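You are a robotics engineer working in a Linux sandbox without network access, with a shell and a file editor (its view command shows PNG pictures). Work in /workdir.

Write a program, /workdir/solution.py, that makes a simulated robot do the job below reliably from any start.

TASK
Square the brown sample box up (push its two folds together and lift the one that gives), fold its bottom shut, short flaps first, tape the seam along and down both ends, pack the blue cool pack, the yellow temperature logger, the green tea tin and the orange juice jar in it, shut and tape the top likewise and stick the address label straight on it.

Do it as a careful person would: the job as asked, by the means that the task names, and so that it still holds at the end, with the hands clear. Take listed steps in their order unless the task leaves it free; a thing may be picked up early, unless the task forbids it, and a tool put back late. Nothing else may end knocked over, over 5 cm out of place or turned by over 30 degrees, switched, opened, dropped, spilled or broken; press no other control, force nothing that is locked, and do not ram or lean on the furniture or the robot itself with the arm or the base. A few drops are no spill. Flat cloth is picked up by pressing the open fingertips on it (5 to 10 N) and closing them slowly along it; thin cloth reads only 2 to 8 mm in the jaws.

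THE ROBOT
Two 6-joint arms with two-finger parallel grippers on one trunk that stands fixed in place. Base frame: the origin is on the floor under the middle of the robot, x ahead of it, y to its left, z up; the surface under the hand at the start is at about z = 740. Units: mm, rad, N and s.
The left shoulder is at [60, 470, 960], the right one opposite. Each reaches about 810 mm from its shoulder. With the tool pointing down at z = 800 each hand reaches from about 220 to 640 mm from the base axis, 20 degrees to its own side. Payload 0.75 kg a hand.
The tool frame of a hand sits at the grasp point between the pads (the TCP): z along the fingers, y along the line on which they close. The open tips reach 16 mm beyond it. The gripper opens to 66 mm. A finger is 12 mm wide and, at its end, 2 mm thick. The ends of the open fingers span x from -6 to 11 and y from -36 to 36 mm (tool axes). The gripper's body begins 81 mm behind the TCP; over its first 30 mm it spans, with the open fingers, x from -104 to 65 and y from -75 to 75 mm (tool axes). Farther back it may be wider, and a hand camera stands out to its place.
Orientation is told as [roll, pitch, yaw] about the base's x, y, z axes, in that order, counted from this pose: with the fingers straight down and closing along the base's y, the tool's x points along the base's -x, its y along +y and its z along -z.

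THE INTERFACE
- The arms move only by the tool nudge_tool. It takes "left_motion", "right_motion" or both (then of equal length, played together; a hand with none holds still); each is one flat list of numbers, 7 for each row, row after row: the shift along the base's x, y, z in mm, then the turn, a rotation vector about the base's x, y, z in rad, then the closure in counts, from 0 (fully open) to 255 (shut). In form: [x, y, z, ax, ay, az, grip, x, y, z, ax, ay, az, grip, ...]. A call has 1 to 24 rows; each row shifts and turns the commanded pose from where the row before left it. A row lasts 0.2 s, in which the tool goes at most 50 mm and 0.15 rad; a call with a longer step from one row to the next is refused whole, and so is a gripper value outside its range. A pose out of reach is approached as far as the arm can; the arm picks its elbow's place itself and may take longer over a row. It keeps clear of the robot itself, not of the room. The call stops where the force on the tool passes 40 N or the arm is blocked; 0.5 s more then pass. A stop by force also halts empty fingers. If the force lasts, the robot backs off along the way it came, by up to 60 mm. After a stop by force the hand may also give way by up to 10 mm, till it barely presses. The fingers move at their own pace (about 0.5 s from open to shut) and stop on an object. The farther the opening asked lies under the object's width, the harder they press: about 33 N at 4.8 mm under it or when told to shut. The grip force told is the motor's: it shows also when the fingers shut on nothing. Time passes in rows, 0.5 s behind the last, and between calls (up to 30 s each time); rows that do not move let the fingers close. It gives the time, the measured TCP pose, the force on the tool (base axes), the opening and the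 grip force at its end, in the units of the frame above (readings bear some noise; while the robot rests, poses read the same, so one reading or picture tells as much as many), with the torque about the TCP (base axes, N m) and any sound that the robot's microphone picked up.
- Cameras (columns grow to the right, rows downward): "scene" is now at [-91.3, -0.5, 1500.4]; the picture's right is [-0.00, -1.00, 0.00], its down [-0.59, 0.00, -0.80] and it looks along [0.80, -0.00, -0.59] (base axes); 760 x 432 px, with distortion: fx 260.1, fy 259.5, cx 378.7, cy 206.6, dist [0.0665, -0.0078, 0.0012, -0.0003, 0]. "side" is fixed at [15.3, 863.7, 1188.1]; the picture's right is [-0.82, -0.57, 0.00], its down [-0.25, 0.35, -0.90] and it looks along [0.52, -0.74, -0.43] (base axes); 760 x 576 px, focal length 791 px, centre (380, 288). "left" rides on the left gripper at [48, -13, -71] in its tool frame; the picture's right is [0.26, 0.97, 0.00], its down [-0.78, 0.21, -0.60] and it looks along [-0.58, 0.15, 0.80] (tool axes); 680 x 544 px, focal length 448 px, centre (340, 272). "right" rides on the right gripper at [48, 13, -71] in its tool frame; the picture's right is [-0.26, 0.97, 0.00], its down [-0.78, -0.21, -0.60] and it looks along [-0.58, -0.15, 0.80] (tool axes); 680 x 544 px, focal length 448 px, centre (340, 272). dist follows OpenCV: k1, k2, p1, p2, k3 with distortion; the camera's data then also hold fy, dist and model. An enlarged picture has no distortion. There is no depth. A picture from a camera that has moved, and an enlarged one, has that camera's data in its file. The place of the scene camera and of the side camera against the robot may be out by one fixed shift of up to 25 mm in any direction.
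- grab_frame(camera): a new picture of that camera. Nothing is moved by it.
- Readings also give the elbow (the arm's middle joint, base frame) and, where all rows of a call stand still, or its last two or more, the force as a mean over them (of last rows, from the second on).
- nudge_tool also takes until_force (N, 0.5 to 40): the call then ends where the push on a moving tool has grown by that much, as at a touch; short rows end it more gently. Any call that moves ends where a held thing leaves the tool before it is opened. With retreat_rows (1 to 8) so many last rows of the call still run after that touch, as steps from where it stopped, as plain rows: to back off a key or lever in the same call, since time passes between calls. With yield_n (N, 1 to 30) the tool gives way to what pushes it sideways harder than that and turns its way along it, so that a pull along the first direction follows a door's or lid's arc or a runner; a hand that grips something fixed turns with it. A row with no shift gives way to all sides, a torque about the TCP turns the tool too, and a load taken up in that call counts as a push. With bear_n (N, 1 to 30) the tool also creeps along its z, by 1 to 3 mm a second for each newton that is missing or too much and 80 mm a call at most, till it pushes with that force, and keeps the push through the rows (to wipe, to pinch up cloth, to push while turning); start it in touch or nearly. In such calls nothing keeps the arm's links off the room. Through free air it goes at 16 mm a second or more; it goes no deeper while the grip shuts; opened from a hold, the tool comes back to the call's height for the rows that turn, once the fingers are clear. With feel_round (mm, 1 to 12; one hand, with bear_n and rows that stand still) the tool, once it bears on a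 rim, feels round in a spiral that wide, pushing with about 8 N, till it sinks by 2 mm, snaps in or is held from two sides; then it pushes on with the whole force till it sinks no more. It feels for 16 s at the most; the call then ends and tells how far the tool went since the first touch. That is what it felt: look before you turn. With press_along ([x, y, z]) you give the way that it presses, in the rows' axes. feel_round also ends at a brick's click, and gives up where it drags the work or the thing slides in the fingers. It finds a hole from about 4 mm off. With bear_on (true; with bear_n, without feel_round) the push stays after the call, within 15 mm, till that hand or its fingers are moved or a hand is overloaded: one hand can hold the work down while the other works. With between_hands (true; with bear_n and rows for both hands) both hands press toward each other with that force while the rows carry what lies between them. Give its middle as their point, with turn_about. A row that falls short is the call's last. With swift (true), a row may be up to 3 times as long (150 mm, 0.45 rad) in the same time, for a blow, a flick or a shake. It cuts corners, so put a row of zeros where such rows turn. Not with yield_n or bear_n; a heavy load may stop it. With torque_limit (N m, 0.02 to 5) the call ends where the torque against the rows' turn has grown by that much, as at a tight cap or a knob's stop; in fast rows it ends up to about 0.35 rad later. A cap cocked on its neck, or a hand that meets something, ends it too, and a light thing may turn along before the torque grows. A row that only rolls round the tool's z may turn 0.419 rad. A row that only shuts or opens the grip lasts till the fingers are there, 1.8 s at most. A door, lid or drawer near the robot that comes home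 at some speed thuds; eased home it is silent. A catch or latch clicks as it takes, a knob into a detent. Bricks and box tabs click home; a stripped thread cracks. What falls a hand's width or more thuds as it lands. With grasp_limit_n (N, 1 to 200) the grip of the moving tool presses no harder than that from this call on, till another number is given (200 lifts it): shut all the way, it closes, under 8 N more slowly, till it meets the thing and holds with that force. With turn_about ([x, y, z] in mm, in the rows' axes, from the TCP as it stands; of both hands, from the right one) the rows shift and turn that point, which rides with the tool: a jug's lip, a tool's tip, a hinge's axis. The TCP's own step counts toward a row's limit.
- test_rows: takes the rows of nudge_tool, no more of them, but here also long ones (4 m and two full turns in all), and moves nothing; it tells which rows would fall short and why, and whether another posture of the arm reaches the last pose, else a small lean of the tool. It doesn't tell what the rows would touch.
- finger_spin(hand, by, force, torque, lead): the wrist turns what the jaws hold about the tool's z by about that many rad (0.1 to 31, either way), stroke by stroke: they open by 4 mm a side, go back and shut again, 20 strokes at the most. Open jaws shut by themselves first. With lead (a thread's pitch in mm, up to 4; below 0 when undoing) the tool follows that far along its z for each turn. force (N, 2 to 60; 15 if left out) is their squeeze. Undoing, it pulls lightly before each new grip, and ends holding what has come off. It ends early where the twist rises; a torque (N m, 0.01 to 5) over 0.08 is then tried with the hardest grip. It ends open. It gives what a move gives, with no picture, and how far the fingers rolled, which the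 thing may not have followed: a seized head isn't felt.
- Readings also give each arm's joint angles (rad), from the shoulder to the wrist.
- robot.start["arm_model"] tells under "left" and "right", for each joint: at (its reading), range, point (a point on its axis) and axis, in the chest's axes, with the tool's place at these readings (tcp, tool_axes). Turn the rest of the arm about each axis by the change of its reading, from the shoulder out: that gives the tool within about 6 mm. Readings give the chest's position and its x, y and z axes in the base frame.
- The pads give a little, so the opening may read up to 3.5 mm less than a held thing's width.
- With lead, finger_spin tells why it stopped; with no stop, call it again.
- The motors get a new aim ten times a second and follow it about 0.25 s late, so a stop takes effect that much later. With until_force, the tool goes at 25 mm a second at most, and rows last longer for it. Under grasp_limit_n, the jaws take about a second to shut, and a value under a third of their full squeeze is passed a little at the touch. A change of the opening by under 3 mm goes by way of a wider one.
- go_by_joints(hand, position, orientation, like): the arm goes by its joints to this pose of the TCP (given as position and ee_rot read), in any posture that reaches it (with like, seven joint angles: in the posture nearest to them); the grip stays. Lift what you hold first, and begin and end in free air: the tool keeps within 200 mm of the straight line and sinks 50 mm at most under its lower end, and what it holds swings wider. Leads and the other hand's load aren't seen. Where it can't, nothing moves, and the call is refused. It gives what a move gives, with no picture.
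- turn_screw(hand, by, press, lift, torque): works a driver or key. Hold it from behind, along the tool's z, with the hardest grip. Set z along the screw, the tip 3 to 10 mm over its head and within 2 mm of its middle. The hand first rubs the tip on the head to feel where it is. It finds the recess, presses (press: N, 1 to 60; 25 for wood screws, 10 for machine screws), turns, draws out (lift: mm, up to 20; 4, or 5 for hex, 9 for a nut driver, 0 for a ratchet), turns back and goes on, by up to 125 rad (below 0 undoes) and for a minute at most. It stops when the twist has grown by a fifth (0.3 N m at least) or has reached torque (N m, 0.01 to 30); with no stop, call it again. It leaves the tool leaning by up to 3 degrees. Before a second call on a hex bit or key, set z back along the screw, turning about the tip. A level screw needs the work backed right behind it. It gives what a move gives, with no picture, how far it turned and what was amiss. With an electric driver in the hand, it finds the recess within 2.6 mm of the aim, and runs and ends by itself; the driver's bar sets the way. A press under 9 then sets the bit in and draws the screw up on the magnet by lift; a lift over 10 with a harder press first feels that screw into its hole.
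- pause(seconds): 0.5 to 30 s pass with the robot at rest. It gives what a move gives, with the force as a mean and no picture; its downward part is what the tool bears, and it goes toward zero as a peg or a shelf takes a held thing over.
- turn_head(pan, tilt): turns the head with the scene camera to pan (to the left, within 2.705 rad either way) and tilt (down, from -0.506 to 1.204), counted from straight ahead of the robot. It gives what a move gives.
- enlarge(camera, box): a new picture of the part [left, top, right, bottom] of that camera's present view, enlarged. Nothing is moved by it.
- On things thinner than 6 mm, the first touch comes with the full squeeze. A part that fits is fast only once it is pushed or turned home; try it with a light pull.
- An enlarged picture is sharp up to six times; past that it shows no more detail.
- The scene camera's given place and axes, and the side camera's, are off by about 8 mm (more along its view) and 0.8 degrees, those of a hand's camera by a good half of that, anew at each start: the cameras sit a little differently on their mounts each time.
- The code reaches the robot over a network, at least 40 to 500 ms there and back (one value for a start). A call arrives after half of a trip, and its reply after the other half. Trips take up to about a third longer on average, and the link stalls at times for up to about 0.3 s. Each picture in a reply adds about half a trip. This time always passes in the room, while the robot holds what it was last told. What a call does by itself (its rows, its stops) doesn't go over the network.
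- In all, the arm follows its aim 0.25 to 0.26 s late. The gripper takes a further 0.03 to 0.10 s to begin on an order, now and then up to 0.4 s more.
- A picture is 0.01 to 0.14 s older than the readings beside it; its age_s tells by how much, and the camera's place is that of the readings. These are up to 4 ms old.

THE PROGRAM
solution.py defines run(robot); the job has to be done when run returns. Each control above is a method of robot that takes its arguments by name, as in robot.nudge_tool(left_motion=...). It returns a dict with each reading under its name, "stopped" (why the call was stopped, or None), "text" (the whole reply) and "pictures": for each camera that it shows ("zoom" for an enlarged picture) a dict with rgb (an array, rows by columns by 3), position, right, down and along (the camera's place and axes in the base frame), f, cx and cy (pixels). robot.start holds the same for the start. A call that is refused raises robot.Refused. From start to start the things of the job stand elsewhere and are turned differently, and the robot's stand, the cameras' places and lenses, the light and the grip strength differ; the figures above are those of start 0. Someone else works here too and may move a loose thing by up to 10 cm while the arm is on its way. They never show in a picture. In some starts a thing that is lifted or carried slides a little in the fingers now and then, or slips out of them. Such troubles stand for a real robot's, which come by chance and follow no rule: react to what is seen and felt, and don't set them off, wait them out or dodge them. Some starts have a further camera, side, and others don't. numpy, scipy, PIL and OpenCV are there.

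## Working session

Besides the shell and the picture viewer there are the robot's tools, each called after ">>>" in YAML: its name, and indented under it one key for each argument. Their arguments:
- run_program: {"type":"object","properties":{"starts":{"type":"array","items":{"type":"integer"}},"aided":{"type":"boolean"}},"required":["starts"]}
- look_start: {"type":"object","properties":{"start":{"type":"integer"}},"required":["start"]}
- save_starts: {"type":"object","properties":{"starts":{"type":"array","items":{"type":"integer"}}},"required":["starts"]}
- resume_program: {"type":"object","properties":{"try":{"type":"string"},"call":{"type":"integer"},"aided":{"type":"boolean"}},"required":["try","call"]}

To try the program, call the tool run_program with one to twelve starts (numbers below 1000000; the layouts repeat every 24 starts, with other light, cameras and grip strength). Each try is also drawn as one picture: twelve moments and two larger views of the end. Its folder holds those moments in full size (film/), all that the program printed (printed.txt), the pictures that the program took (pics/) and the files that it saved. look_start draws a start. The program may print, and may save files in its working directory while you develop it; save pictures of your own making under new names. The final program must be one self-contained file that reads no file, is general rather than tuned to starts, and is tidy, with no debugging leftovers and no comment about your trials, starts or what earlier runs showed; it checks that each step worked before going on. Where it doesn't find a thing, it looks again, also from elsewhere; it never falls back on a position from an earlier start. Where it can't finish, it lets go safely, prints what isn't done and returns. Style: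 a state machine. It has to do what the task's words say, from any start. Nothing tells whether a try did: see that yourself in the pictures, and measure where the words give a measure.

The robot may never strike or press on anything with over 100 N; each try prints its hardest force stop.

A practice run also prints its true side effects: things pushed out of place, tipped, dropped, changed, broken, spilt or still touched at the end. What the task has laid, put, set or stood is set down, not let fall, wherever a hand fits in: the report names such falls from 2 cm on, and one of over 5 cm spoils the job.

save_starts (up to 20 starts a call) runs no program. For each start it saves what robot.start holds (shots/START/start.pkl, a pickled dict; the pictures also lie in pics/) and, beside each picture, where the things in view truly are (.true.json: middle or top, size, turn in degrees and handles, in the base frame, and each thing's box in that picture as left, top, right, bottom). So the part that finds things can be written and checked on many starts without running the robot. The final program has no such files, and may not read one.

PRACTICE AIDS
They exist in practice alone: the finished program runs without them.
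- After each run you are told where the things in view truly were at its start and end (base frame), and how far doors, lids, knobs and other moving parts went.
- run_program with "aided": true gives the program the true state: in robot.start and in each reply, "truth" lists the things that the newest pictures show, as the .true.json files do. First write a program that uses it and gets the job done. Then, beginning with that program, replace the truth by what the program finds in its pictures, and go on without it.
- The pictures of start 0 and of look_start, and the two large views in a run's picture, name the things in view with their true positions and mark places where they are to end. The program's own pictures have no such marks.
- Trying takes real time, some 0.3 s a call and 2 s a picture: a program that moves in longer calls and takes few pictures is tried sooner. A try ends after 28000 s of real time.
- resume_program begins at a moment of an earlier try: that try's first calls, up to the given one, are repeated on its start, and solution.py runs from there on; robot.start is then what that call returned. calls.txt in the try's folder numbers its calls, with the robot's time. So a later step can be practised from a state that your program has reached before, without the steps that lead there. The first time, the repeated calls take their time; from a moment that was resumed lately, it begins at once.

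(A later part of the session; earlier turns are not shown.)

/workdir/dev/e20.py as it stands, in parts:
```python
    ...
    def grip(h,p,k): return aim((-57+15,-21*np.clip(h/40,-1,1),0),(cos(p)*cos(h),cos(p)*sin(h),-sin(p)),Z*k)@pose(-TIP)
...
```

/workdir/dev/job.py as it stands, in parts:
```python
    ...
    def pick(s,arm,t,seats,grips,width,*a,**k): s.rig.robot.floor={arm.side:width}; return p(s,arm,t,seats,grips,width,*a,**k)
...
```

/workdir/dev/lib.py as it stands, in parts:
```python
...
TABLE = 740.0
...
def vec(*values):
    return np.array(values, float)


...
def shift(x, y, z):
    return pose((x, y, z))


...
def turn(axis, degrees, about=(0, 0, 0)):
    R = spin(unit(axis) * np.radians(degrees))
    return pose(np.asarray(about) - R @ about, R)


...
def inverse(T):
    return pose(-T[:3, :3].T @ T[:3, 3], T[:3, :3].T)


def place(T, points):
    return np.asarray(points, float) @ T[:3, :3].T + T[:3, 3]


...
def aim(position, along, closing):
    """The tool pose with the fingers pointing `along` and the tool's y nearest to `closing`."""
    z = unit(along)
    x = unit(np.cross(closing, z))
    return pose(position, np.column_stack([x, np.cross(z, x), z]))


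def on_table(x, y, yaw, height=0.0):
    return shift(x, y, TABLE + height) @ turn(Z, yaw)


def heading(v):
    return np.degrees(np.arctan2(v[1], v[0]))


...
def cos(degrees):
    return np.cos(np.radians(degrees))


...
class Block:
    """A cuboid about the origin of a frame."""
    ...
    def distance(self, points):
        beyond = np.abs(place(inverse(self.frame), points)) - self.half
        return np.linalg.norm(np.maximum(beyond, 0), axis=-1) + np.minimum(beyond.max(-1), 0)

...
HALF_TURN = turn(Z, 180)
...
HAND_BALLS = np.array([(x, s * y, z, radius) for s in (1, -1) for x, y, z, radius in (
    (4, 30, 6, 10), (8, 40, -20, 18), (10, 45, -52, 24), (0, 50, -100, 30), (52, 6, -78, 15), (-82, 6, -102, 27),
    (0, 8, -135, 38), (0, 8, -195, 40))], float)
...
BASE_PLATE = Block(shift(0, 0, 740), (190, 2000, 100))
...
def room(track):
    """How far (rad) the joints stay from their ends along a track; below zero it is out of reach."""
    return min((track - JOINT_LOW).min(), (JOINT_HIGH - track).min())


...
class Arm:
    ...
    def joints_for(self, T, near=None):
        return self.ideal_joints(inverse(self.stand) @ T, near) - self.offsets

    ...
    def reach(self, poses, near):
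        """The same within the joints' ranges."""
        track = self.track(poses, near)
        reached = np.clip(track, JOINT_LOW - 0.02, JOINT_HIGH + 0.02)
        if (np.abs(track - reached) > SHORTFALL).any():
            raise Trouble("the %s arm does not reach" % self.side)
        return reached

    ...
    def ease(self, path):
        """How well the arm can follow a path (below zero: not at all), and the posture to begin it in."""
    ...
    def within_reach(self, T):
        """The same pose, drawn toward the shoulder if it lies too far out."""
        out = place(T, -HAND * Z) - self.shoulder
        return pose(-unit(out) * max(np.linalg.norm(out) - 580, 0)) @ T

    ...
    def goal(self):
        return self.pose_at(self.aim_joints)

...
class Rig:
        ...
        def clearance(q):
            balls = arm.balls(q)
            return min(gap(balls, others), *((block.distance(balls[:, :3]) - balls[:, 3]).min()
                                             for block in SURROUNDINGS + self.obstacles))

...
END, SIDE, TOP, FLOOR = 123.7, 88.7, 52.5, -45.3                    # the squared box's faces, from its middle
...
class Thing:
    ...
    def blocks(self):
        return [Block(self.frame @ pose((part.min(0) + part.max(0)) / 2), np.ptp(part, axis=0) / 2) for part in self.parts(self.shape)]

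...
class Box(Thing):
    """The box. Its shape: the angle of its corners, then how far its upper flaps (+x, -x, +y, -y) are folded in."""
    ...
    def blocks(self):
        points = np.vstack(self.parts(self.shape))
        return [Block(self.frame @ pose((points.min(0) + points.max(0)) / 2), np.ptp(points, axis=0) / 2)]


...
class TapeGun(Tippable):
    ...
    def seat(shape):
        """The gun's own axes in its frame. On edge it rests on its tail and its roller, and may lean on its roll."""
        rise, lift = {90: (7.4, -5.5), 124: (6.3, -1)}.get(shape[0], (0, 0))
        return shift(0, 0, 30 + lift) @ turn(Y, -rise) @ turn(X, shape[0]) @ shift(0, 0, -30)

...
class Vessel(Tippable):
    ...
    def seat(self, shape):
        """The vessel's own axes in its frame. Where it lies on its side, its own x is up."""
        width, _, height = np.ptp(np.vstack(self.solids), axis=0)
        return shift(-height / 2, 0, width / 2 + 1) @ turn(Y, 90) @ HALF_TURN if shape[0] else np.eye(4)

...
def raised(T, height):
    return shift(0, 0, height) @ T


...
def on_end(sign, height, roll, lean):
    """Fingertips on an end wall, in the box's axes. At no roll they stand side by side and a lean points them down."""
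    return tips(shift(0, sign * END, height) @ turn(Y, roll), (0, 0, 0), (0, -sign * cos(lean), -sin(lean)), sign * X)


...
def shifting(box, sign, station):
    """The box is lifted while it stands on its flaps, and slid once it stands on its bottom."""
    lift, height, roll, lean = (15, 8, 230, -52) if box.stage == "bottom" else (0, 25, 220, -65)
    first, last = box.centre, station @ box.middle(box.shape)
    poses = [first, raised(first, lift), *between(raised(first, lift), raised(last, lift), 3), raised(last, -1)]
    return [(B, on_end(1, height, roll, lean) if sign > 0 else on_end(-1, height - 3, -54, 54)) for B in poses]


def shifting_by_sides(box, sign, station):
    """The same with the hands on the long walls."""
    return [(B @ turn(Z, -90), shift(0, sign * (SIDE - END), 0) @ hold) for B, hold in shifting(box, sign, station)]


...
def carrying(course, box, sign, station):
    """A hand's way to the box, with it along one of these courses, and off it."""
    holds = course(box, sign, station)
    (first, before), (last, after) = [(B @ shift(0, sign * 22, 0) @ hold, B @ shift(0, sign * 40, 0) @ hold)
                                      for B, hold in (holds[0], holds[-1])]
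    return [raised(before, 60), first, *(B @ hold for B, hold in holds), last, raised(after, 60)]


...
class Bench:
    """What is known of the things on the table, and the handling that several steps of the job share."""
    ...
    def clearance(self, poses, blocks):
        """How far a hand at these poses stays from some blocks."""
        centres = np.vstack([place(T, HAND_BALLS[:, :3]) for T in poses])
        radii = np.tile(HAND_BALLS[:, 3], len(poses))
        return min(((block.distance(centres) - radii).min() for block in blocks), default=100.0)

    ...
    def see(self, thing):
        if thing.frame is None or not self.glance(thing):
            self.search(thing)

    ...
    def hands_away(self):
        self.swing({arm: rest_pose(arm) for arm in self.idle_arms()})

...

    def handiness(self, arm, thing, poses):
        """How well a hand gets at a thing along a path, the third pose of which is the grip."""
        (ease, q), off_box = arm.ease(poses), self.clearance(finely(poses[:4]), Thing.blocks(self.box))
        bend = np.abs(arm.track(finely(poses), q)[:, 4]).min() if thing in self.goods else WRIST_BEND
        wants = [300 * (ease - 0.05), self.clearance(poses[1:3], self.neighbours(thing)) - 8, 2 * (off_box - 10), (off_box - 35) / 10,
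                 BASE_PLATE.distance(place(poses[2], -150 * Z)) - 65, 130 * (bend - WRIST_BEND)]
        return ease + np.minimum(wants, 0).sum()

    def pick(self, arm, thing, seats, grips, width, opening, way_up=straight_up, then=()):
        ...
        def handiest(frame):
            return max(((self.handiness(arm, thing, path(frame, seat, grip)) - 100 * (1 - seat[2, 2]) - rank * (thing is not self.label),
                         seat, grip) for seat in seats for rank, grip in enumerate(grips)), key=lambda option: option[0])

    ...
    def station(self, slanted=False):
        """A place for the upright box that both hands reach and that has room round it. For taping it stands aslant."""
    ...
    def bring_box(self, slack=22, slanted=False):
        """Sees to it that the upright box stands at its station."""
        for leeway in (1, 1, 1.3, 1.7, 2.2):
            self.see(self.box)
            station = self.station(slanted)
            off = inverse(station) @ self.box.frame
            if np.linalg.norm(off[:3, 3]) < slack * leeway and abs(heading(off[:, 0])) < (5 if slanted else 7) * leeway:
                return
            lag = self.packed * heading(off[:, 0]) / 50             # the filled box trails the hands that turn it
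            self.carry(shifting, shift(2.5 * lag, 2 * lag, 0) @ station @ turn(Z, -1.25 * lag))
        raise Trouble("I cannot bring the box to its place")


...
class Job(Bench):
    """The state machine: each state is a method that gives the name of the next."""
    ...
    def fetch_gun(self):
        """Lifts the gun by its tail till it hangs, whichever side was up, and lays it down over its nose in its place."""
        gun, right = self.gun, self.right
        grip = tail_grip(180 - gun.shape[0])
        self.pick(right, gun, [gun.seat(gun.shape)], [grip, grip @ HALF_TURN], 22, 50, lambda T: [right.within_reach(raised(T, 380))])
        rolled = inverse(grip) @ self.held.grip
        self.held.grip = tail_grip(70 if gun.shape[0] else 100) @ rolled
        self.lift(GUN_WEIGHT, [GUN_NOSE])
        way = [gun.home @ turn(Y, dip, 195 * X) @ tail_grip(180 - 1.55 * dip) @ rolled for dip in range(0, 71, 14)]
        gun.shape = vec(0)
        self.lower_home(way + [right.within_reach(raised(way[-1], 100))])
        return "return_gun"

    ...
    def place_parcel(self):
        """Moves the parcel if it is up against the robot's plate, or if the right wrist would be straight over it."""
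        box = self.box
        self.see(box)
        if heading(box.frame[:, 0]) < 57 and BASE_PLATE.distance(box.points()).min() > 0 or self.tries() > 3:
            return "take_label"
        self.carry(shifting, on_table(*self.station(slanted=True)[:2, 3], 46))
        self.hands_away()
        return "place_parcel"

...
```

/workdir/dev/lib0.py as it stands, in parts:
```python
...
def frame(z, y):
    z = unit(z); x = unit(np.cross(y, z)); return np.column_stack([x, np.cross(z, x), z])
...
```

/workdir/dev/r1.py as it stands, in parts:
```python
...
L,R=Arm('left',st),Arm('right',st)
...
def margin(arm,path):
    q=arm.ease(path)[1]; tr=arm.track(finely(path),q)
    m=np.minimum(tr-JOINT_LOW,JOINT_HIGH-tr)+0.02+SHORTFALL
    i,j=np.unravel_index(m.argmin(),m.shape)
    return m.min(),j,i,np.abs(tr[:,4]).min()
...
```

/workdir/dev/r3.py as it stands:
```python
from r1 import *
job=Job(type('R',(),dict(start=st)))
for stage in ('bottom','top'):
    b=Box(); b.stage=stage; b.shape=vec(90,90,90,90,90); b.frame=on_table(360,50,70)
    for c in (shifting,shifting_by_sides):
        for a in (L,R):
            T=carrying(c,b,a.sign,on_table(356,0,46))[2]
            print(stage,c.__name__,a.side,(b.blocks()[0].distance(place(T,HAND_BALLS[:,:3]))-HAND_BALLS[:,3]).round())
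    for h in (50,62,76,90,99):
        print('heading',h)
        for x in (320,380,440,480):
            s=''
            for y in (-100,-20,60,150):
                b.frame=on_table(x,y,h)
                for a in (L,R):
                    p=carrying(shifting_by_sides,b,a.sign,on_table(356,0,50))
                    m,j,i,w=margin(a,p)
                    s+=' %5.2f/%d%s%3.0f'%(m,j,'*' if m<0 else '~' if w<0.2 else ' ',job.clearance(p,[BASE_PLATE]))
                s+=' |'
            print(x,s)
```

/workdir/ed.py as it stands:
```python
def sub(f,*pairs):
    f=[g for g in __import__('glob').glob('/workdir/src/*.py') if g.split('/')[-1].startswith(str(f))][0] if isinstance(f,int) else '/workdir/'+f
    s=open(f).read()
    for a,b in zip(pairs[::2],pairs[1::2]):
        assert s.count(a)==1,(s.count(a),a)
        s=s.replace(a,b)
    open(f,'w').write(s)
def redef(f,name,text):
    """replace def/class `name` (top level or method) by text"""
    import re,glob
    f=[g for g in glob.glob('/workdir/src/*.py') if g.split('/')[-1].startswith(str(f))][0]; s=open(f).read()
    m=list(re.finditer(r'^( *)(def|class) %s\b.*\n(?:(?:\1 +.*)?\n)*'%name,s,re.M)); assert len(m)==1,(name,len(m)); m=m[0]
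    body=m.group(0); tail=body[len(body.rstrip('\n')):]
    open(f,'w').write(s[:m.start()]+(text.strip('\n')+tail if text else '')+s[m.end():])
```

```bash
cd /workdir; python3 dev/r3.py
```

```text
bottom shifting left [ -4.   2.  22.  60.  19. 113.  65. 112.  -4.   1.  13.  45.  12. 113.
  61. 110.]
bottom shifting right [ -4.   6.  21.  37.  79.  20.  51. 101.  -4.   6.  25.  52.  79.  24.
  53. 103.]
bottom shifting_by_sides left [ -4.   2.  22.  60.  19. 113.  65. 109.  -4.   1.  13.  44.  12. 113.
  61. 104.]
bottom shifting_by_sides right [-4.  6. 21. 35. 79.  7. 49. 91. -4.  6. 25. 52. 79. 17. 53. 96.]
heading 50
320  -0.24/4*185  0.74/1   9 | -0.24/4*185  0.74/1   9 | -0.29/4*185  0.61/1   9 | -0.24/4*185  0.33/1   9 |
380  -0.24/4*219  0.74/1  14 | -0.24/4*219  0.74/1  14 | -0.31/4*219  0.59/1  14 | -0.41/4*219  0.31/1  14 |
440  -0.24/4*219  0.74/1  14 | -0.26/4*219  0.74/1  14 | -0.33/4*219  0.56/1  14 | -0.42/4*219  0.26/1  14 |
480  -0.24/4*219  0.74/1  14 | -0.27/4*219  0.71/1  14 | -0.34/4*219  0.52/1  14 | -0.42/4*219  0.20/1  14 |
heading 62
320  -0.24/4*169  0.56/2  12 | -0.24/4*169  0.74/1  12 | -0.24/4*169  0.73/1  12 | -0.24/4*169  0.49/1  12 |
380  -0.24/4*219  0.61/2  14 | -0.24/4*219  0.74/1  14 | -0.24/4*219  0.70/1  14 | -0.24/4*219  0.47/1  14 |
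440  -0.24/4*219  0.70/2  14 | -0.24/4*219  0.74/1  14 | -0.24/4*219  0.66/1  14 | -0.33/4*219  0.42/1  14 |
480  -0.24/4*219  0.74/1  14 | -0.24/4*219  0.74/1  14 | -0.24/4*219  0.62/1  14 | -0.33/4*219  0.38/1  14 |
heading 76
320  -0.24/4*148  0.41/2  14 | -0.24/4*148  0.68/2  14 | -0.24/4*148  0.74/1  14 | -0.24/4*148  0.62/1  14 |
380  -0.24/4*203  0.51/2  14 | -0.24/4*203  0.74/1  14 | -0.24/4*203  0.74/1  14 | -0.24/4*203  0.59/1  14 |
440  -0.24/4*219  0.61/4  14 | -0.24/4*219  0.74/1  14 | -0.24/4*219  0.74/1  14 | -0.24/4*219  0.53/1  14 |
480  -0.24/4*219  0.61/4  14 | -0.24/4*219  0.66/3  14 | -0.24/4*219  0.69/1  14 | -0.24/4*219  0.48/1  14 |
heading 90
320  -0.24/4*128  0.39/2  14 | -0.24/4*128  0.61/2  14 | -0.24/4*128  0.74/1  14 | -0.24/4*128  0.70/1  14 |
380  -0.24/4*181  0.54/2  14 | -0.24/4*181  0.61/4  14 | -0.24/4*181  0.61/4  14 | -0.24/4*181  0.65/1  14 |
440  -0.24/4*219  0.61/4  14 | -0.24/4*219  0.61/4  14 | -0.24/4*219  0.61/4  14 | -0.24/4*219  0.58/1  14 |
480  -0.24/4*219  0.61/4  14 | -0.24/4*219  0.61/4  14 | -0.24/4*219  0.61/4~ 14 | -0.24/4*219  0.52/1~ 14 |
heading 99
320  -0.24/4*112  0.44/2  14 | -0.24/4*112  0.61/4  14 | -0.24/4*112  0.61/4  14 | -0.24/4*112  0.67/3  14 |
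380  -0.24/4*165  0.61/4  14 | -0.24/4*165  0.61/4  14 | -0.24/4*165  0.61/4  14 | -0.24/4*165  0.61/4~ 14 |
440  -0.24/4*219  0.61/4  14 | -0.24/4*219  0.61/4  14 | -0.24/4*219  0.61/4  14 | -0.24/4*219  0.57/1~ 14 |
480  -0.24/4*219  0.61/4  14 | -0.24/4*219  0.61/4  14 | -0.24/4*219  0.61/4  14 | -0.24/4*219  0.50/1~ 14 |
top shifting left [ -6.   9.  32.  69.  43. 104.  68. 116.  -6.  -7.  -1.  28.  35. 103.
  60. 111.]
top shifting right [ -4.   6.  21.  37.  79.  33.  56. 108.  -4.  12.  34.  63.  79.  39.
  61. 111.]
top shifting_by_sides left [ -6.   9.  32.  69.  43. 104.  68. 114.  -6.  -7.  -1.  26.  35. 103.
  60. 106.]
top shifting_by_sides right [ -4.   6.  21.  35.  79.  24.  55.  99.  -4.  12.  34.  63.  79.  34.
  61. 104.]
heading 50
320  -0.14/1*167  0.57/1 -46 | -0.14/1*167  0.57/1 -46 | -0.14/1*167  0.46/1 -46 | -0.14/1*167  0.20/1 -46 |
380  -0.14/1*203  0.57/1 -40 | -0.14/1*203  0.57/1 -40 | -0.19/4*203  0.44/1 -40 | -0.25/4*203  0.18/1 -40 |
440  -0.14/1*203  0.57/1 -40 | -0.15/4*203  0.57/1 -40 | -0.20/4*203  0.41/1 -40 | -0.25/4*203  0.13/1 -40 |
480  -0.14/1*203  0.57/1 -40 | -0.16/4*203  0.55/1 -40 | -0.21/4*203  0.38/1 -40 | -0.25/4*203  0.08/1 -40 |
heading 62
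320  -0.14/1*149  0.51/2 -40 | -0.14/1*149  0.57/1 -40 | -0.14/1*149  0.56/1 -40 | -0.14/1*149  0.35/1 -40 |
380  -0.14/1*203  0.55/2 -40 | -0.14/1*203  0.57/1 -40 | -0.14/1*203  0.54/1 -40 | -0.14/1*203  0.33/1 -40 |
440  -0.14/1*203  0.57/1 -40 | -0.14/1*203  0.57/1 -40 | -0.14/1*203  0.51/1 -40 | -0.20/4*203  0.29/1 -40 |
480  -0.14/1*203  0.57/1 -40 | -0.14/1*203  0.57/1 -40 | -0.14/1*203  0.47/1 -40 | -0.20/4*203  0.25/1 -40 |
heading 76
320  -0.14/1*126  0.36/2 -40 | -0.14/1*126  0.57/1 -40 | -0.14/1*126  0.57/1 -40 | -0.14/1*126  0.47/1 -40 |
380  -0.14/1*186  0.46/2 -40 | -0.14/1*186  0.57/1 -40 | -0.14/1*186  0.57/1 -40 | -0.14/1*186  0.44/1 -40 |
440  -0.14/1*203  0.57/1 -40 | -0.14/1*203  0.57/1 -40 | -0.14/1*203  0.57/1 -40 | -0.14/1*203  0.39/1 -40 |
480  -0.14/1*203  0.57/1 -40 | -0.14/1*203  0.57/1 -40 | -0.14/1*203  0.53/1 -40 | -0.14/1*203  0.34/1 -40 |
heading 90
320  -0.14/1*103  0.34/2 -40 | -0.14/1*103  0.56/2 -40 | -0.14/1*103  0.57/1 -40 | -0.14/1*103  0.53/1 -40 |
380  -0.14/1*163  0.50/2 -40 | -0.14/1*163  0.57/1 -40 | -0.14/1*163  0.57/1 -40 | -0.14/1*163  0.49/1 -40 |
440  -0.14/1*203  0.57/1 -40 | -0.14/1*203  0.57/1 -40 | -0.14/1*203  0.57/1 -40 | -0.14/1*203  0.43/1 -40 |
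480  -0.14/1*203  0.57/1 -40 | -0.14/1*203  0.57/1 -40 | -0.14/1*203  0.54/1 -40 | -0.14/1*203  0.38/1 -40 |
heading 99
320  -0.14/1* 85  0.41/2 -40 | -0.14/1* 85  0.57/1 -40 | -0.14/1* 85  0.57/1 -40 | -0.14/1* 85  0.55/1 -40 |
380  -0.14/1*145  0.57/1 -40 | -0.14/1*145  0.57/1 -40 | -0.14/1*145  0.57/1 -40 | -0.14/1*145  0.50/1 -40 |
440  -0.14/1*203  0.57/1 -40 | -0.14/1*203  0.57/1 -40 | -0.14/1*203  0.57/1 -40 | -0.14/1*203  0.42/1 -40 |
480  -0.14/1*203  0.57/1 -40 | -0.14/1*203  0.57/1 -40 | -0.14/1*203  0.52/1 -40 | -0.14/1*203  0.36/1~-40 |
```

```bash
cd /workdir; cat > dev/r4.py <<'EOF'
from r1 import *
job=Job(type('R',(),dict(start=st)))
cases=[(360,76,69),(330,120,76),(440,60,60),(450,140,55),(450,-40,66),(340,-60,88),(380,40,95)]
for a in (L,R):
    res=[]
    for roll in range(0,360,20):
        for lean in (30,45,60,-30,-45,-60):
            if np.sign(lean)*cos(roll)<0.1: continue
            ms=[];
            for stage,h in (('bottom',8),('top',25)):
                def course(box,sign,station): return [(B@turn(Z,-90),shift(0,sign*(SIDE-END),0)@on_end(sign,h,roll,lean)) for B,_ in shifting(box,sign,station)]
                b=Box(); b.stage=stage; b.shape=vec(90,90,90,90,90)
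                for x,y,hd in cases:
                    b.frame=on_table(x,y,hd); p=carrying(course,b,a.sign,on_table(360,0,52))
                    m,j,i,w=margin(a,p)
                    ms.append((m,w,job.clearance(p,[BASE_PLATE]),(b.blocks()[0].distance(place(p[2],HAND_BALLS[:,:3]))-HAND_BALLS[:,3])[[1,2,3,4,5,6,9,10,11,12,13]].min(),job.clearance(p,[Block(on_table(0,0,0),(2000,2000,0))])))
            res.append((roll,lean,*np.min(ms,0)))
    print(a.side)
    for r in sorted(res,key=lambda r:-min(r[2],r[3]))[:14]: print('roll %d lean %d margin %.2f bend %.2f plate %.0f box %.0f table %.0f'%r)
EOF
time python3 dev/r4.py
```

```text
left
roll 300 lean 45 margin 0.45 bend 0.51 plate 12 box 5 table 35
roll 300 lean 60 margin 0.41 bend 0.39 plate 11 box -3 table 38
roll 120 lean -60 margin 0.36 bend 0.40 plate 15 box -9 table 40
roll 280 lean 45 margin 0.33 bend 0.92 plate -33 box 1 table 12
roll 100 lean -45 margin 0.32 bend 0.92 plate -27 box 4 table 11
roll 160 lean -45 margin 0.39 bend 0.30 plate 59 box 4 table 63
roll 120 lean -45 margin 0.29 bend 0.52 plate 12 box 4 table 38
roll 340 lean 45 margin 0.41 bend 0.29 plate 59 box 10 table 63
roll 140 lean -30 margin 0.28 bend 0.59 plate 53 box 11 table 34
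roll 300 lean 30 margin 0.28 bend 0.73 plate 26 box 15 table 28
roll 340 lean 30 margin 0.27 bend 0.58 plate 60 box 15 table 58
roll 120 lean -30 margin 0.25 bend 0.75 plate 31 box 11 table 30
roll 160 lean -30 margin 0.24 bend 0.60 plate 62 box 11 table 33
roll 180 lean -60 margin 0.24 bend 0.55 plate 92 box -4 table 75
right
roll 320 lean 30 margin 0.42 bend 0.43 plate -39 box 15 table 44
roll 220 lean -30 margin 0.37 bend 0.47 plate -26 box 11 table 34
roll 40 lean 30 margin 0.37 bend 0.47 plate 21 box 15 table 44
roll 20 lean 60 margin 0.41 bend 0.35 plate 50 box 3 table 64
roll 220 lean -45 margin 0.34 bend 0.57 plate -6 box 4 table 53
roll 200 lean -60 margin 0.40 bend 0.34 plate 19 box -4 table 64
roll 120 lean -30 margin 0.33 bend 0.72 plate -48 box 11 table 30
roll 40 lean 45 margin 0.33 bend 0.58 plate 38 box 10 table 50
roll 300 lean 30 margin 0.33 bend 0.71 plate -50 box 15 table 28
roll 120 lean -45 margin 0.28 bend 0.51 plate -54 box 4 table 38
roll 300 lean 45 margin 0.27 bend 0.49 plate -54 box 5 table 35
roll 240 lean -30 margin 0.25 bend 0.72 plate -27 box 11 table 30
roll 220 lean -60 margin 0.25 bend 0.70 plate 26 box -4 table 54
roll 20 lean 45 margin 0.49 bend 0.24 plate 30 box 10 table 63
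real	0m22.450s
user	0m22.444s
sys	0m0.080s
```

```bash
cd /workdir; python3 - <<'EOF'
from ed import sub
sub(55,'''    return [(B @ turn(Z, -90), shift(0, sign * (SIDE - END), 0) @ hold) for B, hold in shifting(box, sign, station)]
''','''    hold = shift(0, sign * (SIDE - END), 0) @ on_end(sign, 20, -33 * sign, 45)
    return [(B @ turn(Z, -90), hold) for B, _ in shifting(box, sign, station)]
''')
sub(60,'''    def handiness(self''','''    def shift_box(self, goal):
        """Takes the upright box toward a goal: by its ends, or by its sides if it stands so that its far end is out of reach."""
        if heading(self.box.frame[:, 0]) < 45 or room(self.right.joints_for(carrying(shifting, self.box, -1, goal)[1])) > 0.05:
            self.carry(shifting, goal)
        else:
            self.carry(shifting_by_sides, on_table(*goal[:2, 3], max(heading(goal[:, 0]), 50)), 40)

    def handiness(self''')
sub(60,"self.carry(shifting, shift(2.5","self.shift_box(shift(2.5")
sub(60,"self.carry(shifting, on_table(*self.station","self.shift_box(on_table(*self.station")
EOF
./b; cat > dev/r3.py <<'EOF'
from r1 import *
job=Job(type('R',(),dict(start=st)))
def carry(c,goal,o=24):
    global out
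    ms=[margin(a,carrying(c,job.box,a.sign,goal)) for a in (L,R)]
    out='%s %5.2f%s%5.2f%s|'%('S' if c is shifting_by_sides else 'e',*[v for m in ms for v in (m[0],'*' if m[0]<0 else '~' if m[3]<0.2 else ' ')])
job.carry=carry; b=job.box
for stage in ('bottom','top'):
    b.stage=stage; b.shape=vec(90,90,90,90,90)
    for h in (46,55,62,69,76,85,99):
        for x in (320,370,420,470):
            s=''
            for y in (-100,-40,20,80,150):
                b.frame=on_table(x,y,h); job.shift_box(on_table(376,10,0) if stage=='bottom' else on_table(356,-20,46)); s+=out
            print(stage[0],h,x,s)
# looks
bad=[]
for x in range(230,720,60):
    s=''
    for y in range(0,720,80):
        t=vec(x,y,TABLE)
        paths=[[aim(eye, t - eye, X + Y) @ turn(Z, roll) @ turn(X, -10) @ inverse(L.mount)] for eye in t+[(0, 70, 290), (-80, 70, 290)] for roll in range(0, 360, 30)]
        s+=' %5.2f'%max(L.ease(p)[0] for p in paths)
    print(x,s)
EOF
python3 dev/r3.py
```

```text
b 46 320 e  0.52  0.70 |e  0.52  0.71 |e  0.52  0.71 |S  0.56  0.67~|S  0.45  0.79~|
b 46 370 e  0.52  0.66 |S  0.55  0.72 |S  0.56  0.88 |S  0.48  0.88 |e  0.46  0.43 |
b 46 420 S  0.24  0.74 |S  0.39  0.85 |S  0.49  0.88 |S  0.54  0.82 |e  0.52  0.28 |
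b 46 470 S -0.10* 0.88 |S -0.10* 0.88 |e  0.52  0.35 |e  0.52  0.25 |S  0.44  0.58 |
b 55 320 e  0.25  0.57 |e  0.33  0.67 |S  0.63  0.81 |S  0.63  0.88 |e  0.18  0.40 |
b 55 370 S  0.57  0.68 |S  0.57  0.79 |S  0.53  0.88 |S  0.63  0.87 |e  0.33  0.25 |
b 55 420 S  0.43  0.85 |S  0.55  0.88 |S  0.57  0.88 |e  0.52  0.23 |S  0.47  0.64 |
b 55 470 S  0.24  0.88 |e  0.52  0.23 |e  0.52 -0.10*|S  0.54  0.69 |S  0.51  0.54 |
b 62 320 e  0.15  0.47 |S  0.53  0.72 |S  0.63  0.87 |S  0.63  0.88 |e  0.14  0.26 |
b 62 370 S  0.57  0.78 |S  0.57  0.87 |S  0.50  0.88 |e  0.42  0.26 |S  0.63  0.69 |
b 62 420 S  0.53  0.88 |S  0.57  0.88 |e  0.52  0.15 |S  0.63  0.74 |S  0.59  0.59 |
b 62 470 e  0.52 -0.10*|S  0.51  0.81 |S  0.57  0.73 |S  0.57  0.63 |S  0.50  0.48 |
b 69 320 S  0.57  0.72 |S  0.63  0.81 |S  0.63  0.88 |e  0.15  0.28 |S  0.63  0.72 |
b 69 370 S  0.57  0.88 |S  0.57  0.88 |e  0.15  0.22 |S  0.63  0.78 |S  0.63  0.64 |
b 69 420 S  0.57  0.88 |S  0.57  0.86 |S  0.57  0.78 |S  0.63  0.68 |S  0.63  0.53 |
b 69 470 S  0.49  0.79 |S  0.57  0.74 |S  0.57  0.66 |S  0.57  0.56 |S  0.63  0.40 |
b 76 320 S  0.55  0.83 |S  0.63  0.88 |S  0.63  0.88 |S  0.63  0.81 |S  0.63  0.67 |
b 76 370 S  0.57  0.88 |S  0.53  0.88 |S  0.63  0.82 |S  0.63  0.72 |S  0.63  0.57 |
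b 76 420 S  0.57  0.84 |S  0.57  0.78 |S  0.53  0.71 |S  0.63  0.61 |S  0.63  0.45 |
b 76 470 S  0.57  0.71 |S  0.57  0.66 |S  0.57  0.58 |S  0.54  0.47 |S  0.63  0.29 |
b 85 320 S  0.63~ 0.84 |S  0.63  0.88 |S  0.63  0.83 |S  0.61  0.73 |S  0.51  0.58 |
b 85 370 S  0.55~ 0.78 |S  0.63  0.80 |S  0.63  0.72 |S  0.63  0.62 |S  0.63  0.47 |
b 85 420 S  0.57  0.72 |S  0.57  0.68 |S  0.63  0.60 |S  0.63  0.49 |S  0.63  0.31 |
b 85 470 S  0.57  0.60 |S  0.57  0.54 |S  0.57  0.45 |S  0.63  0.32 |S  0.63 -0.10*|
b 99 320 S  0.63~ 0.63 |S  0.63~ 0.70 |S  0.63~ 0.67 |S  0.49~ 0.56 |S  0.35  0.38 |
b 99 370 S  0.63~ 0.56 |S  0.63~ 0.62 |S  0.63~ 0.54 |S  0.62  0.42 |S  0.50  0.19 |
b 99 420 S  0.47~ 0.46 |S  0.63~ 0.49 |S  0.63~ 0.38 |S  0.63  0.22 |S  0.63 -0.10*|
b 99 470 S  0.57~ 0.35 |S  0.40~ 0.29 |S  0.63  0.12 |S  0.63 -0.10*|S  0.63 -0.10*|
t 46 320 e  0.75  0.54 |e  0.81  0.54 |e  0.64  0.54 |e  0.50  0.50 |S  0.50  0.60~|
t 46 370 e  0.69  0.54 |e  0.79  0.53 |e  0.76  0.48 |S  0.50  0.67 |S  0.50  0.56~|
t 46 420 e  0.62  0.45 |e  0.72  0.42 |S  0.34  0.67 |S  0.41  0.63 |e  0.72  0.15 |
t 46 470 S -0.18* 0.67 |S  0.03  0.67 |S  0.17  0.64 |e  0.77  0.12 |S  0.30  0.42 |
t 55 320 e  0.76  0.54 |e  0.79  0.52 |e  0.60  0.47 |S  0.50  0.67 |S  0.50  0.60 |
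t 55 370 e  0.71  0.46 |e  0.81  0.42 |S  0.50  0.67 |S  0.50  0.66 |e  0.44  0.12 |
t 55 420 S  0.29  0.67 |S  0.39  0.67 |S  0.47  0.67 |S  0.50  0.60 |S  0.50  0.47 |
t 55 470 S  0.12  0.67 |S  0.25  0.67 |S  0.33  0.60 |S  0.39  0.51 |S  0.43  0.38 |
t 62 320 e  0.75~ 0.49 |e  0.82~ 0.44 |S  0.50  0.67 |S  0.50  0.67 |S  0.50  0.58 |
t 62 370 e  0.71~ 0.37 |S  0.50  0.67 |S  0.50  0.67 |S  0.50  0.63 |S  0.50  0.51 |
t 62 420 S  0.38  0.67 |S  0.48  0.67 |S  0.50  0.64 |S  0.50  0.56 |S  0.50  0.43 |
t 62 470 S  0.25  0.66 |S  0.36  0.62 |S  0.43  0.55 |S  0.48  0.47 |S  0.50  0.33 |
t 69 320 e -1.83* 0.41 |e  0.66~ 0.35 |S  0.50  0.67 |S  0.50  0.66 |S  0.50  0.55 |
t 69 370 S  0.50  0.67 |S  0.50  0.67 |S  0.50  0.67 |S  0.50  0.59 |S  0.50  0.47 |
t 69 420 S  0.45  0.67 |S  0.50  0.65 |S  0.50  0.59 |S  0.50  0.51 |S  0.50  0.38 |
t 69 470 S  0.34  0.60 |S  0.44  0.56 |S  0.50  0.49 |S  0.50  0.41 |S  0.50  0.26 |
t 76 320 e -1.83* 0.32 |S  0.50  0.67 |S  0.50  0.67 |S  0.50  0.62 |S  0.50  0.50 |
t 76 370 S  0.50  0.67 |S  0.50  0.67 |S  0.50  0.62 |S  0.50  0.54 |S  0.50  0.42 |
t 76 420 S  0.50  0.64 |S  0.50  0.60 |S  0.50  0.53 |S  0.50  0.45 |S  0.50  0.31 |
t 76 470 S  0.41  0.54 |S  0.50  0.49 |S  0.50  0.42 |S  0.50  0.33 |S  0.50  0.16 |
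t 85 320 S  0.50  0.67 |S  0.50  0.67 |S  0.50  0.63 |S  0.50  0.55 |S  0.47  0.42 |
t 85 370 S  0.50  0.66 |S  0.50  0.61 |S  0.50  0.54 |S  0.50  0.46 |S  0.50  0.32 |
t 85 420 S  0.50  0.56 |S  0.50  0.51 |S  0.50  0.44 |S  0.50  0.34 |S  0.50  0.18 |
t 85 470 S  0.48  0.44 |S  0.50  0.38 |S  0.50  0.31 |S  0.50  0.19 |S  0.50 -0.11*|
t 99 320 S  0.50  0.63 |S  0.50  0.57 |S  0.50  0.50 |S  0.42  0.40 |S  0.28  0.24 |
t 99 370 S  0.50  0.52 |S  0.50  0.47 |S  0.50  0.39 |S  0.50  0.28 |S  0.44  0.07 |
t 99 420 S  0.50~ 0.40 |S  0.50  0.34 |S  0.50  0.24 |S  0.50  0.10 |S  0.50 -0.18*|
t 99 470 S  0.50~ 0.24 |S  0.50  0.16 |S  0.50  0.01 |S  0.50 -0.18*|S  0.50 -0.18*|
230   0.26  0.27  0.28  0.28  0.28  0.29  0.28  0.28  0.27
290   0.26  0.27  0.28  0.28  0.29  0.29  0.28  0.28  0.27
350   0.26  0.27  0.28  0.28  0.28  0.29  0.28  0.28  0.27
410   0.26  0.27  0.27  0.28  0.29  0.29  0.28  0.28  0.27
470   0.25  0.26  0.27  0.28  0.28  0.28  0.28  0.27  0.27
530   0.24  0.26  0.27  0.27  0.28  0.28  0.27  0.27  0.26
590   0.24  0.25  0.26  0.26  0.27  0.27  0.27  0.26  0.25
650   0.23  0.24  0.25  0.25  0.26  0.26  0.26  0.25  0.25
710   0.22  0.23  0.24  0.24  0.25  0.25  0.25  0.24  0.24
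```

```bash
cd /workdir; python3 - <<'EOF'
from ed import sub
sub(60,'''        """Takes the upright box toward a goal: by its ends, or by its sides if it stands so that its far end is out of reach."""
        if heading(self.box.frame[:, 0]) < 45 or room(self.right.joints_for(carrying(shifting, self.box, -1, goal)[1])) > 0.05:
''','''        """Takes the upright box toward a goal: by its ends, or by its sides if it is turned so far that an end is out of reach."""
        ease = min(arm.ease(carrying(shifting, self.box, arm.sign, goal))[0] for arm in self.arms)
        if ease > 0.04 or heading(self.box.frame[:, 0]) < 45:
''')
sub(60,'''        self.pick(right, gun, [gun.seat(gun.shape)], [grip, grip @ HALF_TURN], 22, 50, lambda T: [right.within_reach(raised(T, 380))])
''','''        seats = [gun.seat(gun.shape) @ turn(X, lean, grip[:3, 3]) for lean in (0, 7, -7, 14, -14)]
        self.pick(right, gun, seats, [grip, grip @ HALF_TURN], 22, 50, lambda T: [right.within_reach(raised(T, 380))])
''')
sub(60,"100 * (1 - seat[2, 2])","100 * (1 - abs(seat[2, 2]))")
EOF
./b; python3 dev/r3.py | head -56 | awk 'NR<=20 || (NR>28 && NR<=48)'; ls dev/x*.py; cat dev/x1.py; tail -32 dev/job.py
```

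```text
b 46 320 e  0.52  0.70 |e  0.52  0.71 |e  0.52  0.71 |e  0.39  0.66 |e  0.29  0.54 |
b 46 370 e  0.52  0.66 |e  0.52  0.69 |e  0.52  0.63 |e  0.52  0.55 |e  0.46  0.43 |
b 46 420 e  0.52  0.60 |e  0.52  0.56 |e  0.52  0.51 |e  0.52  0.42 |e  0.52  0.28 |
b 46 470 e  0.52  0.46 |e  0.52  0.42 |e  0.52  0.35 |e  0.52  0.25 |S  0.44  0.58 |
b 55 320 e  0.25  0.57 |e  0.33  0.67 |e  0.46  0.62 |e  0.33  0.53 |e  0.18  0.40 |
b 55 370 e  0.52  0.52 |e  0.52  0.56 |e  0.52  0.50 |e  0.45  0.41 |e  0.33  0.25 |
b 55 420 e  0.52  0.45 |e  0.52  0.42 |e  0.52  0.35 |e  0.52  0.23 |S  0.47  0.64 |
b 55 470 e  0.52  0.29 |e  0.52  0.23 |S  0.48  0.79 |S  0.54  0.69 |S  0.51  0.54 |
b 62 320 e  0.15  0.47 |e  0.15  0.55 |e  0.15  0.52 |e  0.15  0.42 |S  0.63  0.76 |
b 62 370 e  0.15~ 0.40 |e  0.19  0.46 |e  0.33  0.38 |e  0.42  0.26 |S  0.63  0.69 |
b 62 420 e  0.42~ 0.31 |e  0.50  0.28 |e  0.52  0.15 |S  0.63  0.74 |S  0.59  0.59 |
b 62 470 S  0.39  0.87 |S  0.51  0.81 |S  0.57  0.73 |S  0.57  0.63 |S  0.50  0.48 |
b 69 320 S  0.57  0.72 |e  0.15  0.43 |e  0.15  0.40 |e  0.15  0.28 |S  0.63  0.72 |
b 69 370 e  0.15  0.27 |e  0.15  0.33 |e  0.15  0.22 |S  0.63  0.78 |S  0.63  0.64 |
b 69 420 e  0.15~ 0.12 |S  0.57  0.86 |S  0.57  0.78 |S  0.63  0.68 |S  0.63  0.53 |
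b 69 470 S  0.49  0.79 |S  0.57  0.74 |S  0.57  0.66 |S  0.57  0.56 |S  0.63  0.40 |
b 76 320 S  0.55  0.83 |S  0.63  0.88 |S  0.63  0.88 |S  0.63  0.81 |S  0.63  0.67 |
b 76 370 S  0.57  0.88 |S  0.53  0.88 |S  0.63  0.82 |S  0.63  0.72 |S  0.63  0.57 |
b 76 420 S  0.57  0.84 |S  0.57  0.78 |S  0.53  0.71 |S  0.63  0.61 |S  0.63  0.45 |
b 76 470 S  0.57  0.71 |S  0.57  0.66 |S  0.57  0.58 |S  0.54  0.47 |S  0.63  0.29 |
t 46 320 e  0.75  0.54 |e  0.81  0.54 |e  0.64  0.54 |e  0.50  0.50 |e  0.38  0.40 |
t 46 370 e  0.69  0.54 |e  0.79  0.53 |e  0.76  0.48 |e  0.64  0.41 |e  0.55  0.29 |
t 46 420 e  0.62  0.45 |e  0.72  0.42 |e  0.80  0.37 |e  0.80  0.29 |e  0.72  0.15 |
t 46 470 e  0.53  0.33 |e  0.63  0.29 |e  0.71  0.22 |e  0.77  0.12 |S  0.30  0.42 |
t 55 320 e  0.76  0.54 |e  0.79  0.52 |e  0.60  0.47 |e  0.44  0.39 |e  0.29  0.27 |
t 55 370 e  0.71  0.46 |e  0.81  0.42 |e  0.71  0.36 |e  0.56  0.27 |e  0.44  0.12 |
t 55 420 e  0.65  0.33 |e  0.75  0.29 |e  0.83  0.22 |e  0.70  0.11 |S  0.50  0.47 |
t 55 470 e  0.57  0.17 |e  0.67  0.11 |S  0.33  0.60 |S  0.39  0.51 |S  0.43  0.38 |
t 62 320 e  0.75~ 0.49 |e  0.82~ 0.44 |e  0.62  0.38 |e  0.43  0.29 |e  0.25  0.13 |
t 62 370 e  0.71~ 0.37 |e  0.82  0.32 |e  0.70  0.25 |e  0.53  0.14 |S  0.50  0.51 |
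t 62 420 e  0.65  0.22 |e  0.76  0.16 |S  0.50  0.64 |S  0.50  0.56 |S  0.50  0.43 |
t 62 470 S  0.25  0.66 |S  0.36  0.62 |S  0.43  0.55 |S  0.48  0.47 |S  0.50  0.33 |
t 69 320 S  0.50  0.65 |S  0.50  0.67 |e  0.66~ 0.27 |e  0.46~ 0.16 |S  0.50  0.55 |
t 69 370 S  0.50  0.67 |e  0.81~ 0.21 |e  0.72~ 0.10 |S  0.50  0.59 |S  0.50  0.47 |
t 69 420 S  0.45  0.67 |S  0.50  0.65 |S  0.50  0.59 |S  0.50  0.51 |S  0.50  0.38 |
t 69 470 S  0.34  0.60 |S  0.44  0.56 |S  0.50  0.49 |S  0.50  0.41 |S  0.50  0.26 |
t 76 320 S  0.50  0.67 |S  0.50  0.67 |S  0.50  0.67 |S  0.50  0.62 |S  0.50  0.50 |
t 76 370 S  0.50  0.67 |S  0.50  0.67 |S  0.50  0.62 |S  0.50  0.54 |S  0.50  0.42 |
t 76 420 S  0.50  0.64 |S  0.50  0.60 |S  0.50  0.53 |S  0.50  0.45 |S  0.50  0.31 |
t 76 470 S  0.41  0.54 |S  0.50  0.49 |S  0.50  0.42 |S  0.50  0.33 |S  0.50  0.16 |
dev/x1.py
_pp=Job.place_parcel
def place_parcel(job):
    if not getattr(job,'_shoved',False):
        job._shoved=True; job.see(job.box); f=job.box.frame
        job.carry(shifting,on_table(331,f[1,3]-30,min(heading(f[:,0]),56))); job.hands_away(); job.see(job.box)
        print('shove',f[:2,3],'->',job.box.frame[:2,3],'station',job.station(True)[:2,3])
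    r=_pp(job)
    if r=='take_label': print('placed',job.box.frame[:2,3],'%.0f'%heading(job.box.frame[:,0]),'tries',job.tries())
    return r
Job.place_parcel=place_parcel
    Bench.pick=pick
def start_hook(job): pass
def main(rig,S,tag):
    job=make_job(rig); T0=dict(TRUTH)
    if DRY: dry_world(job)
    start_hook(job)
    try:
        while job.state not in('done',STOP):
            note('==',job.state,job.box.stage,'call',rig.n,'t',round(rig.t),'cpu %.0f'%time.process_time()); old=job.state
            job.advance()
            if len(TROUBLES)>MAXT*(not DRY): print('EXC too many troubles'); break
            if old=='survey' and 'left wall' in T0: STATE['gauge']=job.box.frame@shift(0,35,0)@inverse(on_table(*T0['left wall']['centre'][:2],T0['inside']['yaw']+90)); note('gauge',six(STATE['gauge']))
            rig.call('pause',seconds=0.5); _snap(rig)
    finally: print('ended in',job.state,job.box.stage,'call',rig.n,*(['TQ',*('%s %s %s %s %.1f;'%(*k,v) for k,v in TQ.items())] if TQ else [])); pickle.dump(FITS,open('fits.pkl','wb'))
def tq(a,q):
    elbow,wrist,axes,tool=a.links(q); hand=pose(wrist+HAND*tool[:,2],tool)@a.mirror
    t=lambda f,at: np.cross(at-SHOULDER,f)@axes[1]/1000
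    return t(-7.8*Z,SHOULDER+about_z(q[0])@about_y(q[1])@vec(20.7,0,226.5))+t(-7.2*Z,elbow+.63*(wrist-elbow))+t(-6.9*Z,wrist+tool@vec(-20,0,100))+t(-a.load[0]*Z,place(hand,a.load[1]))+t(-place(a.mirror,a.pushing),place(hand,a.push_point))
TQ={}; _rt=Arm.row_to
def _rw(a,q):
    if q[1]<a.aim_joints[1]-.004 and 'box' in STATE:
        t=tq(a,q); k=(a.side[0],STATE['state'],STATE['box'].stage[0],'near' if q[0]>1 else 'far')
        if t>TQ.get(k,10.2): TQ[k]=round(float(t),1)
    return _rt(a,q)
Arm.row_to=_rw
_fp=Bench.finds_in_place
def _fip(s,t,goals,arm=None):
    if arm:
        p=goals[arm]; c=s.clearance(finely(p[:4]),Thing.blocks(s.box)),s.clearance(p[1:3],s.neighbours(t)); note('  M',s.rig.n,'room',t.name,'box %.0f others %.0f ease %.2f'%(*c,arm.ease(p)[0]))
        if DRY and (c[0]<30 or c[1]<5): print('ROOM',t.name,'%.0f %.0f'%c)
    return _fp(s,t,goals,arm)
Bench.finds_in_place=_fip
```

```bash
cd /workdir; cat > dev/x2.py <<'EOF'
_pp,_to,_ca=Job.place_parcel,Job.turn_over,Bench.carry
def where(job): return '%.0f,%.0f,%.0f'%(*job.box.frame[:2,3],heading(job.box.frame[:,0]))
def shove(job,key):
    if not getattr(job,key,False):
        setattr(job,key,True); job.see(job.box); a=where(job)
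        job.carry(shifting_by_sides,on_table(385,70,79),40); job.hands_away(); job.see(job.box)
        print('shove',a,'->',where(job))
def place_parcel(job): shove(job,'_s1'); return _pp(job)
def turn_over(job): shove(job,'_s2'); return _to(job)
def carry(job,course,station,*a):
    if job.state in('turn_over','place_parcel'): print(' ',course.__name__[-5:],where(job),'to %.0f,%.0f,%.0f'%(*station[:2,3],heading(station[:,0])))
    return _ca(job,course,station,*a)
Job.place_parcel,Job.turn_over,Bench.carry=place_parcel,turn_over,carry
EOF
./b dev/job.py dev/x2.py; timeout 250 ./dry.py 14 2>&1 | tail -15
```

```text
ROOM tape gun 29 55
  sides 349,45,59 to 385,70,79
shove 349,45,59 -> 392,61,76
  sides 392,61,76 to 356,50,50
  fting 358,51,53 to 356,50,0
  _over 350,47,-1 to 356,50,0
  sides 342,47,61 to 385,70,79
shove 342,47,61 -> 386,76,73
  sides 386,76,73 to 356,50,50
The parcel is done.
ended in done top call 543 TQ r tape b far 10.4; r tape b near 10.8; r tape t far 10.9; r tape t near 10.8;
dry ok 543 calls 981 s
```

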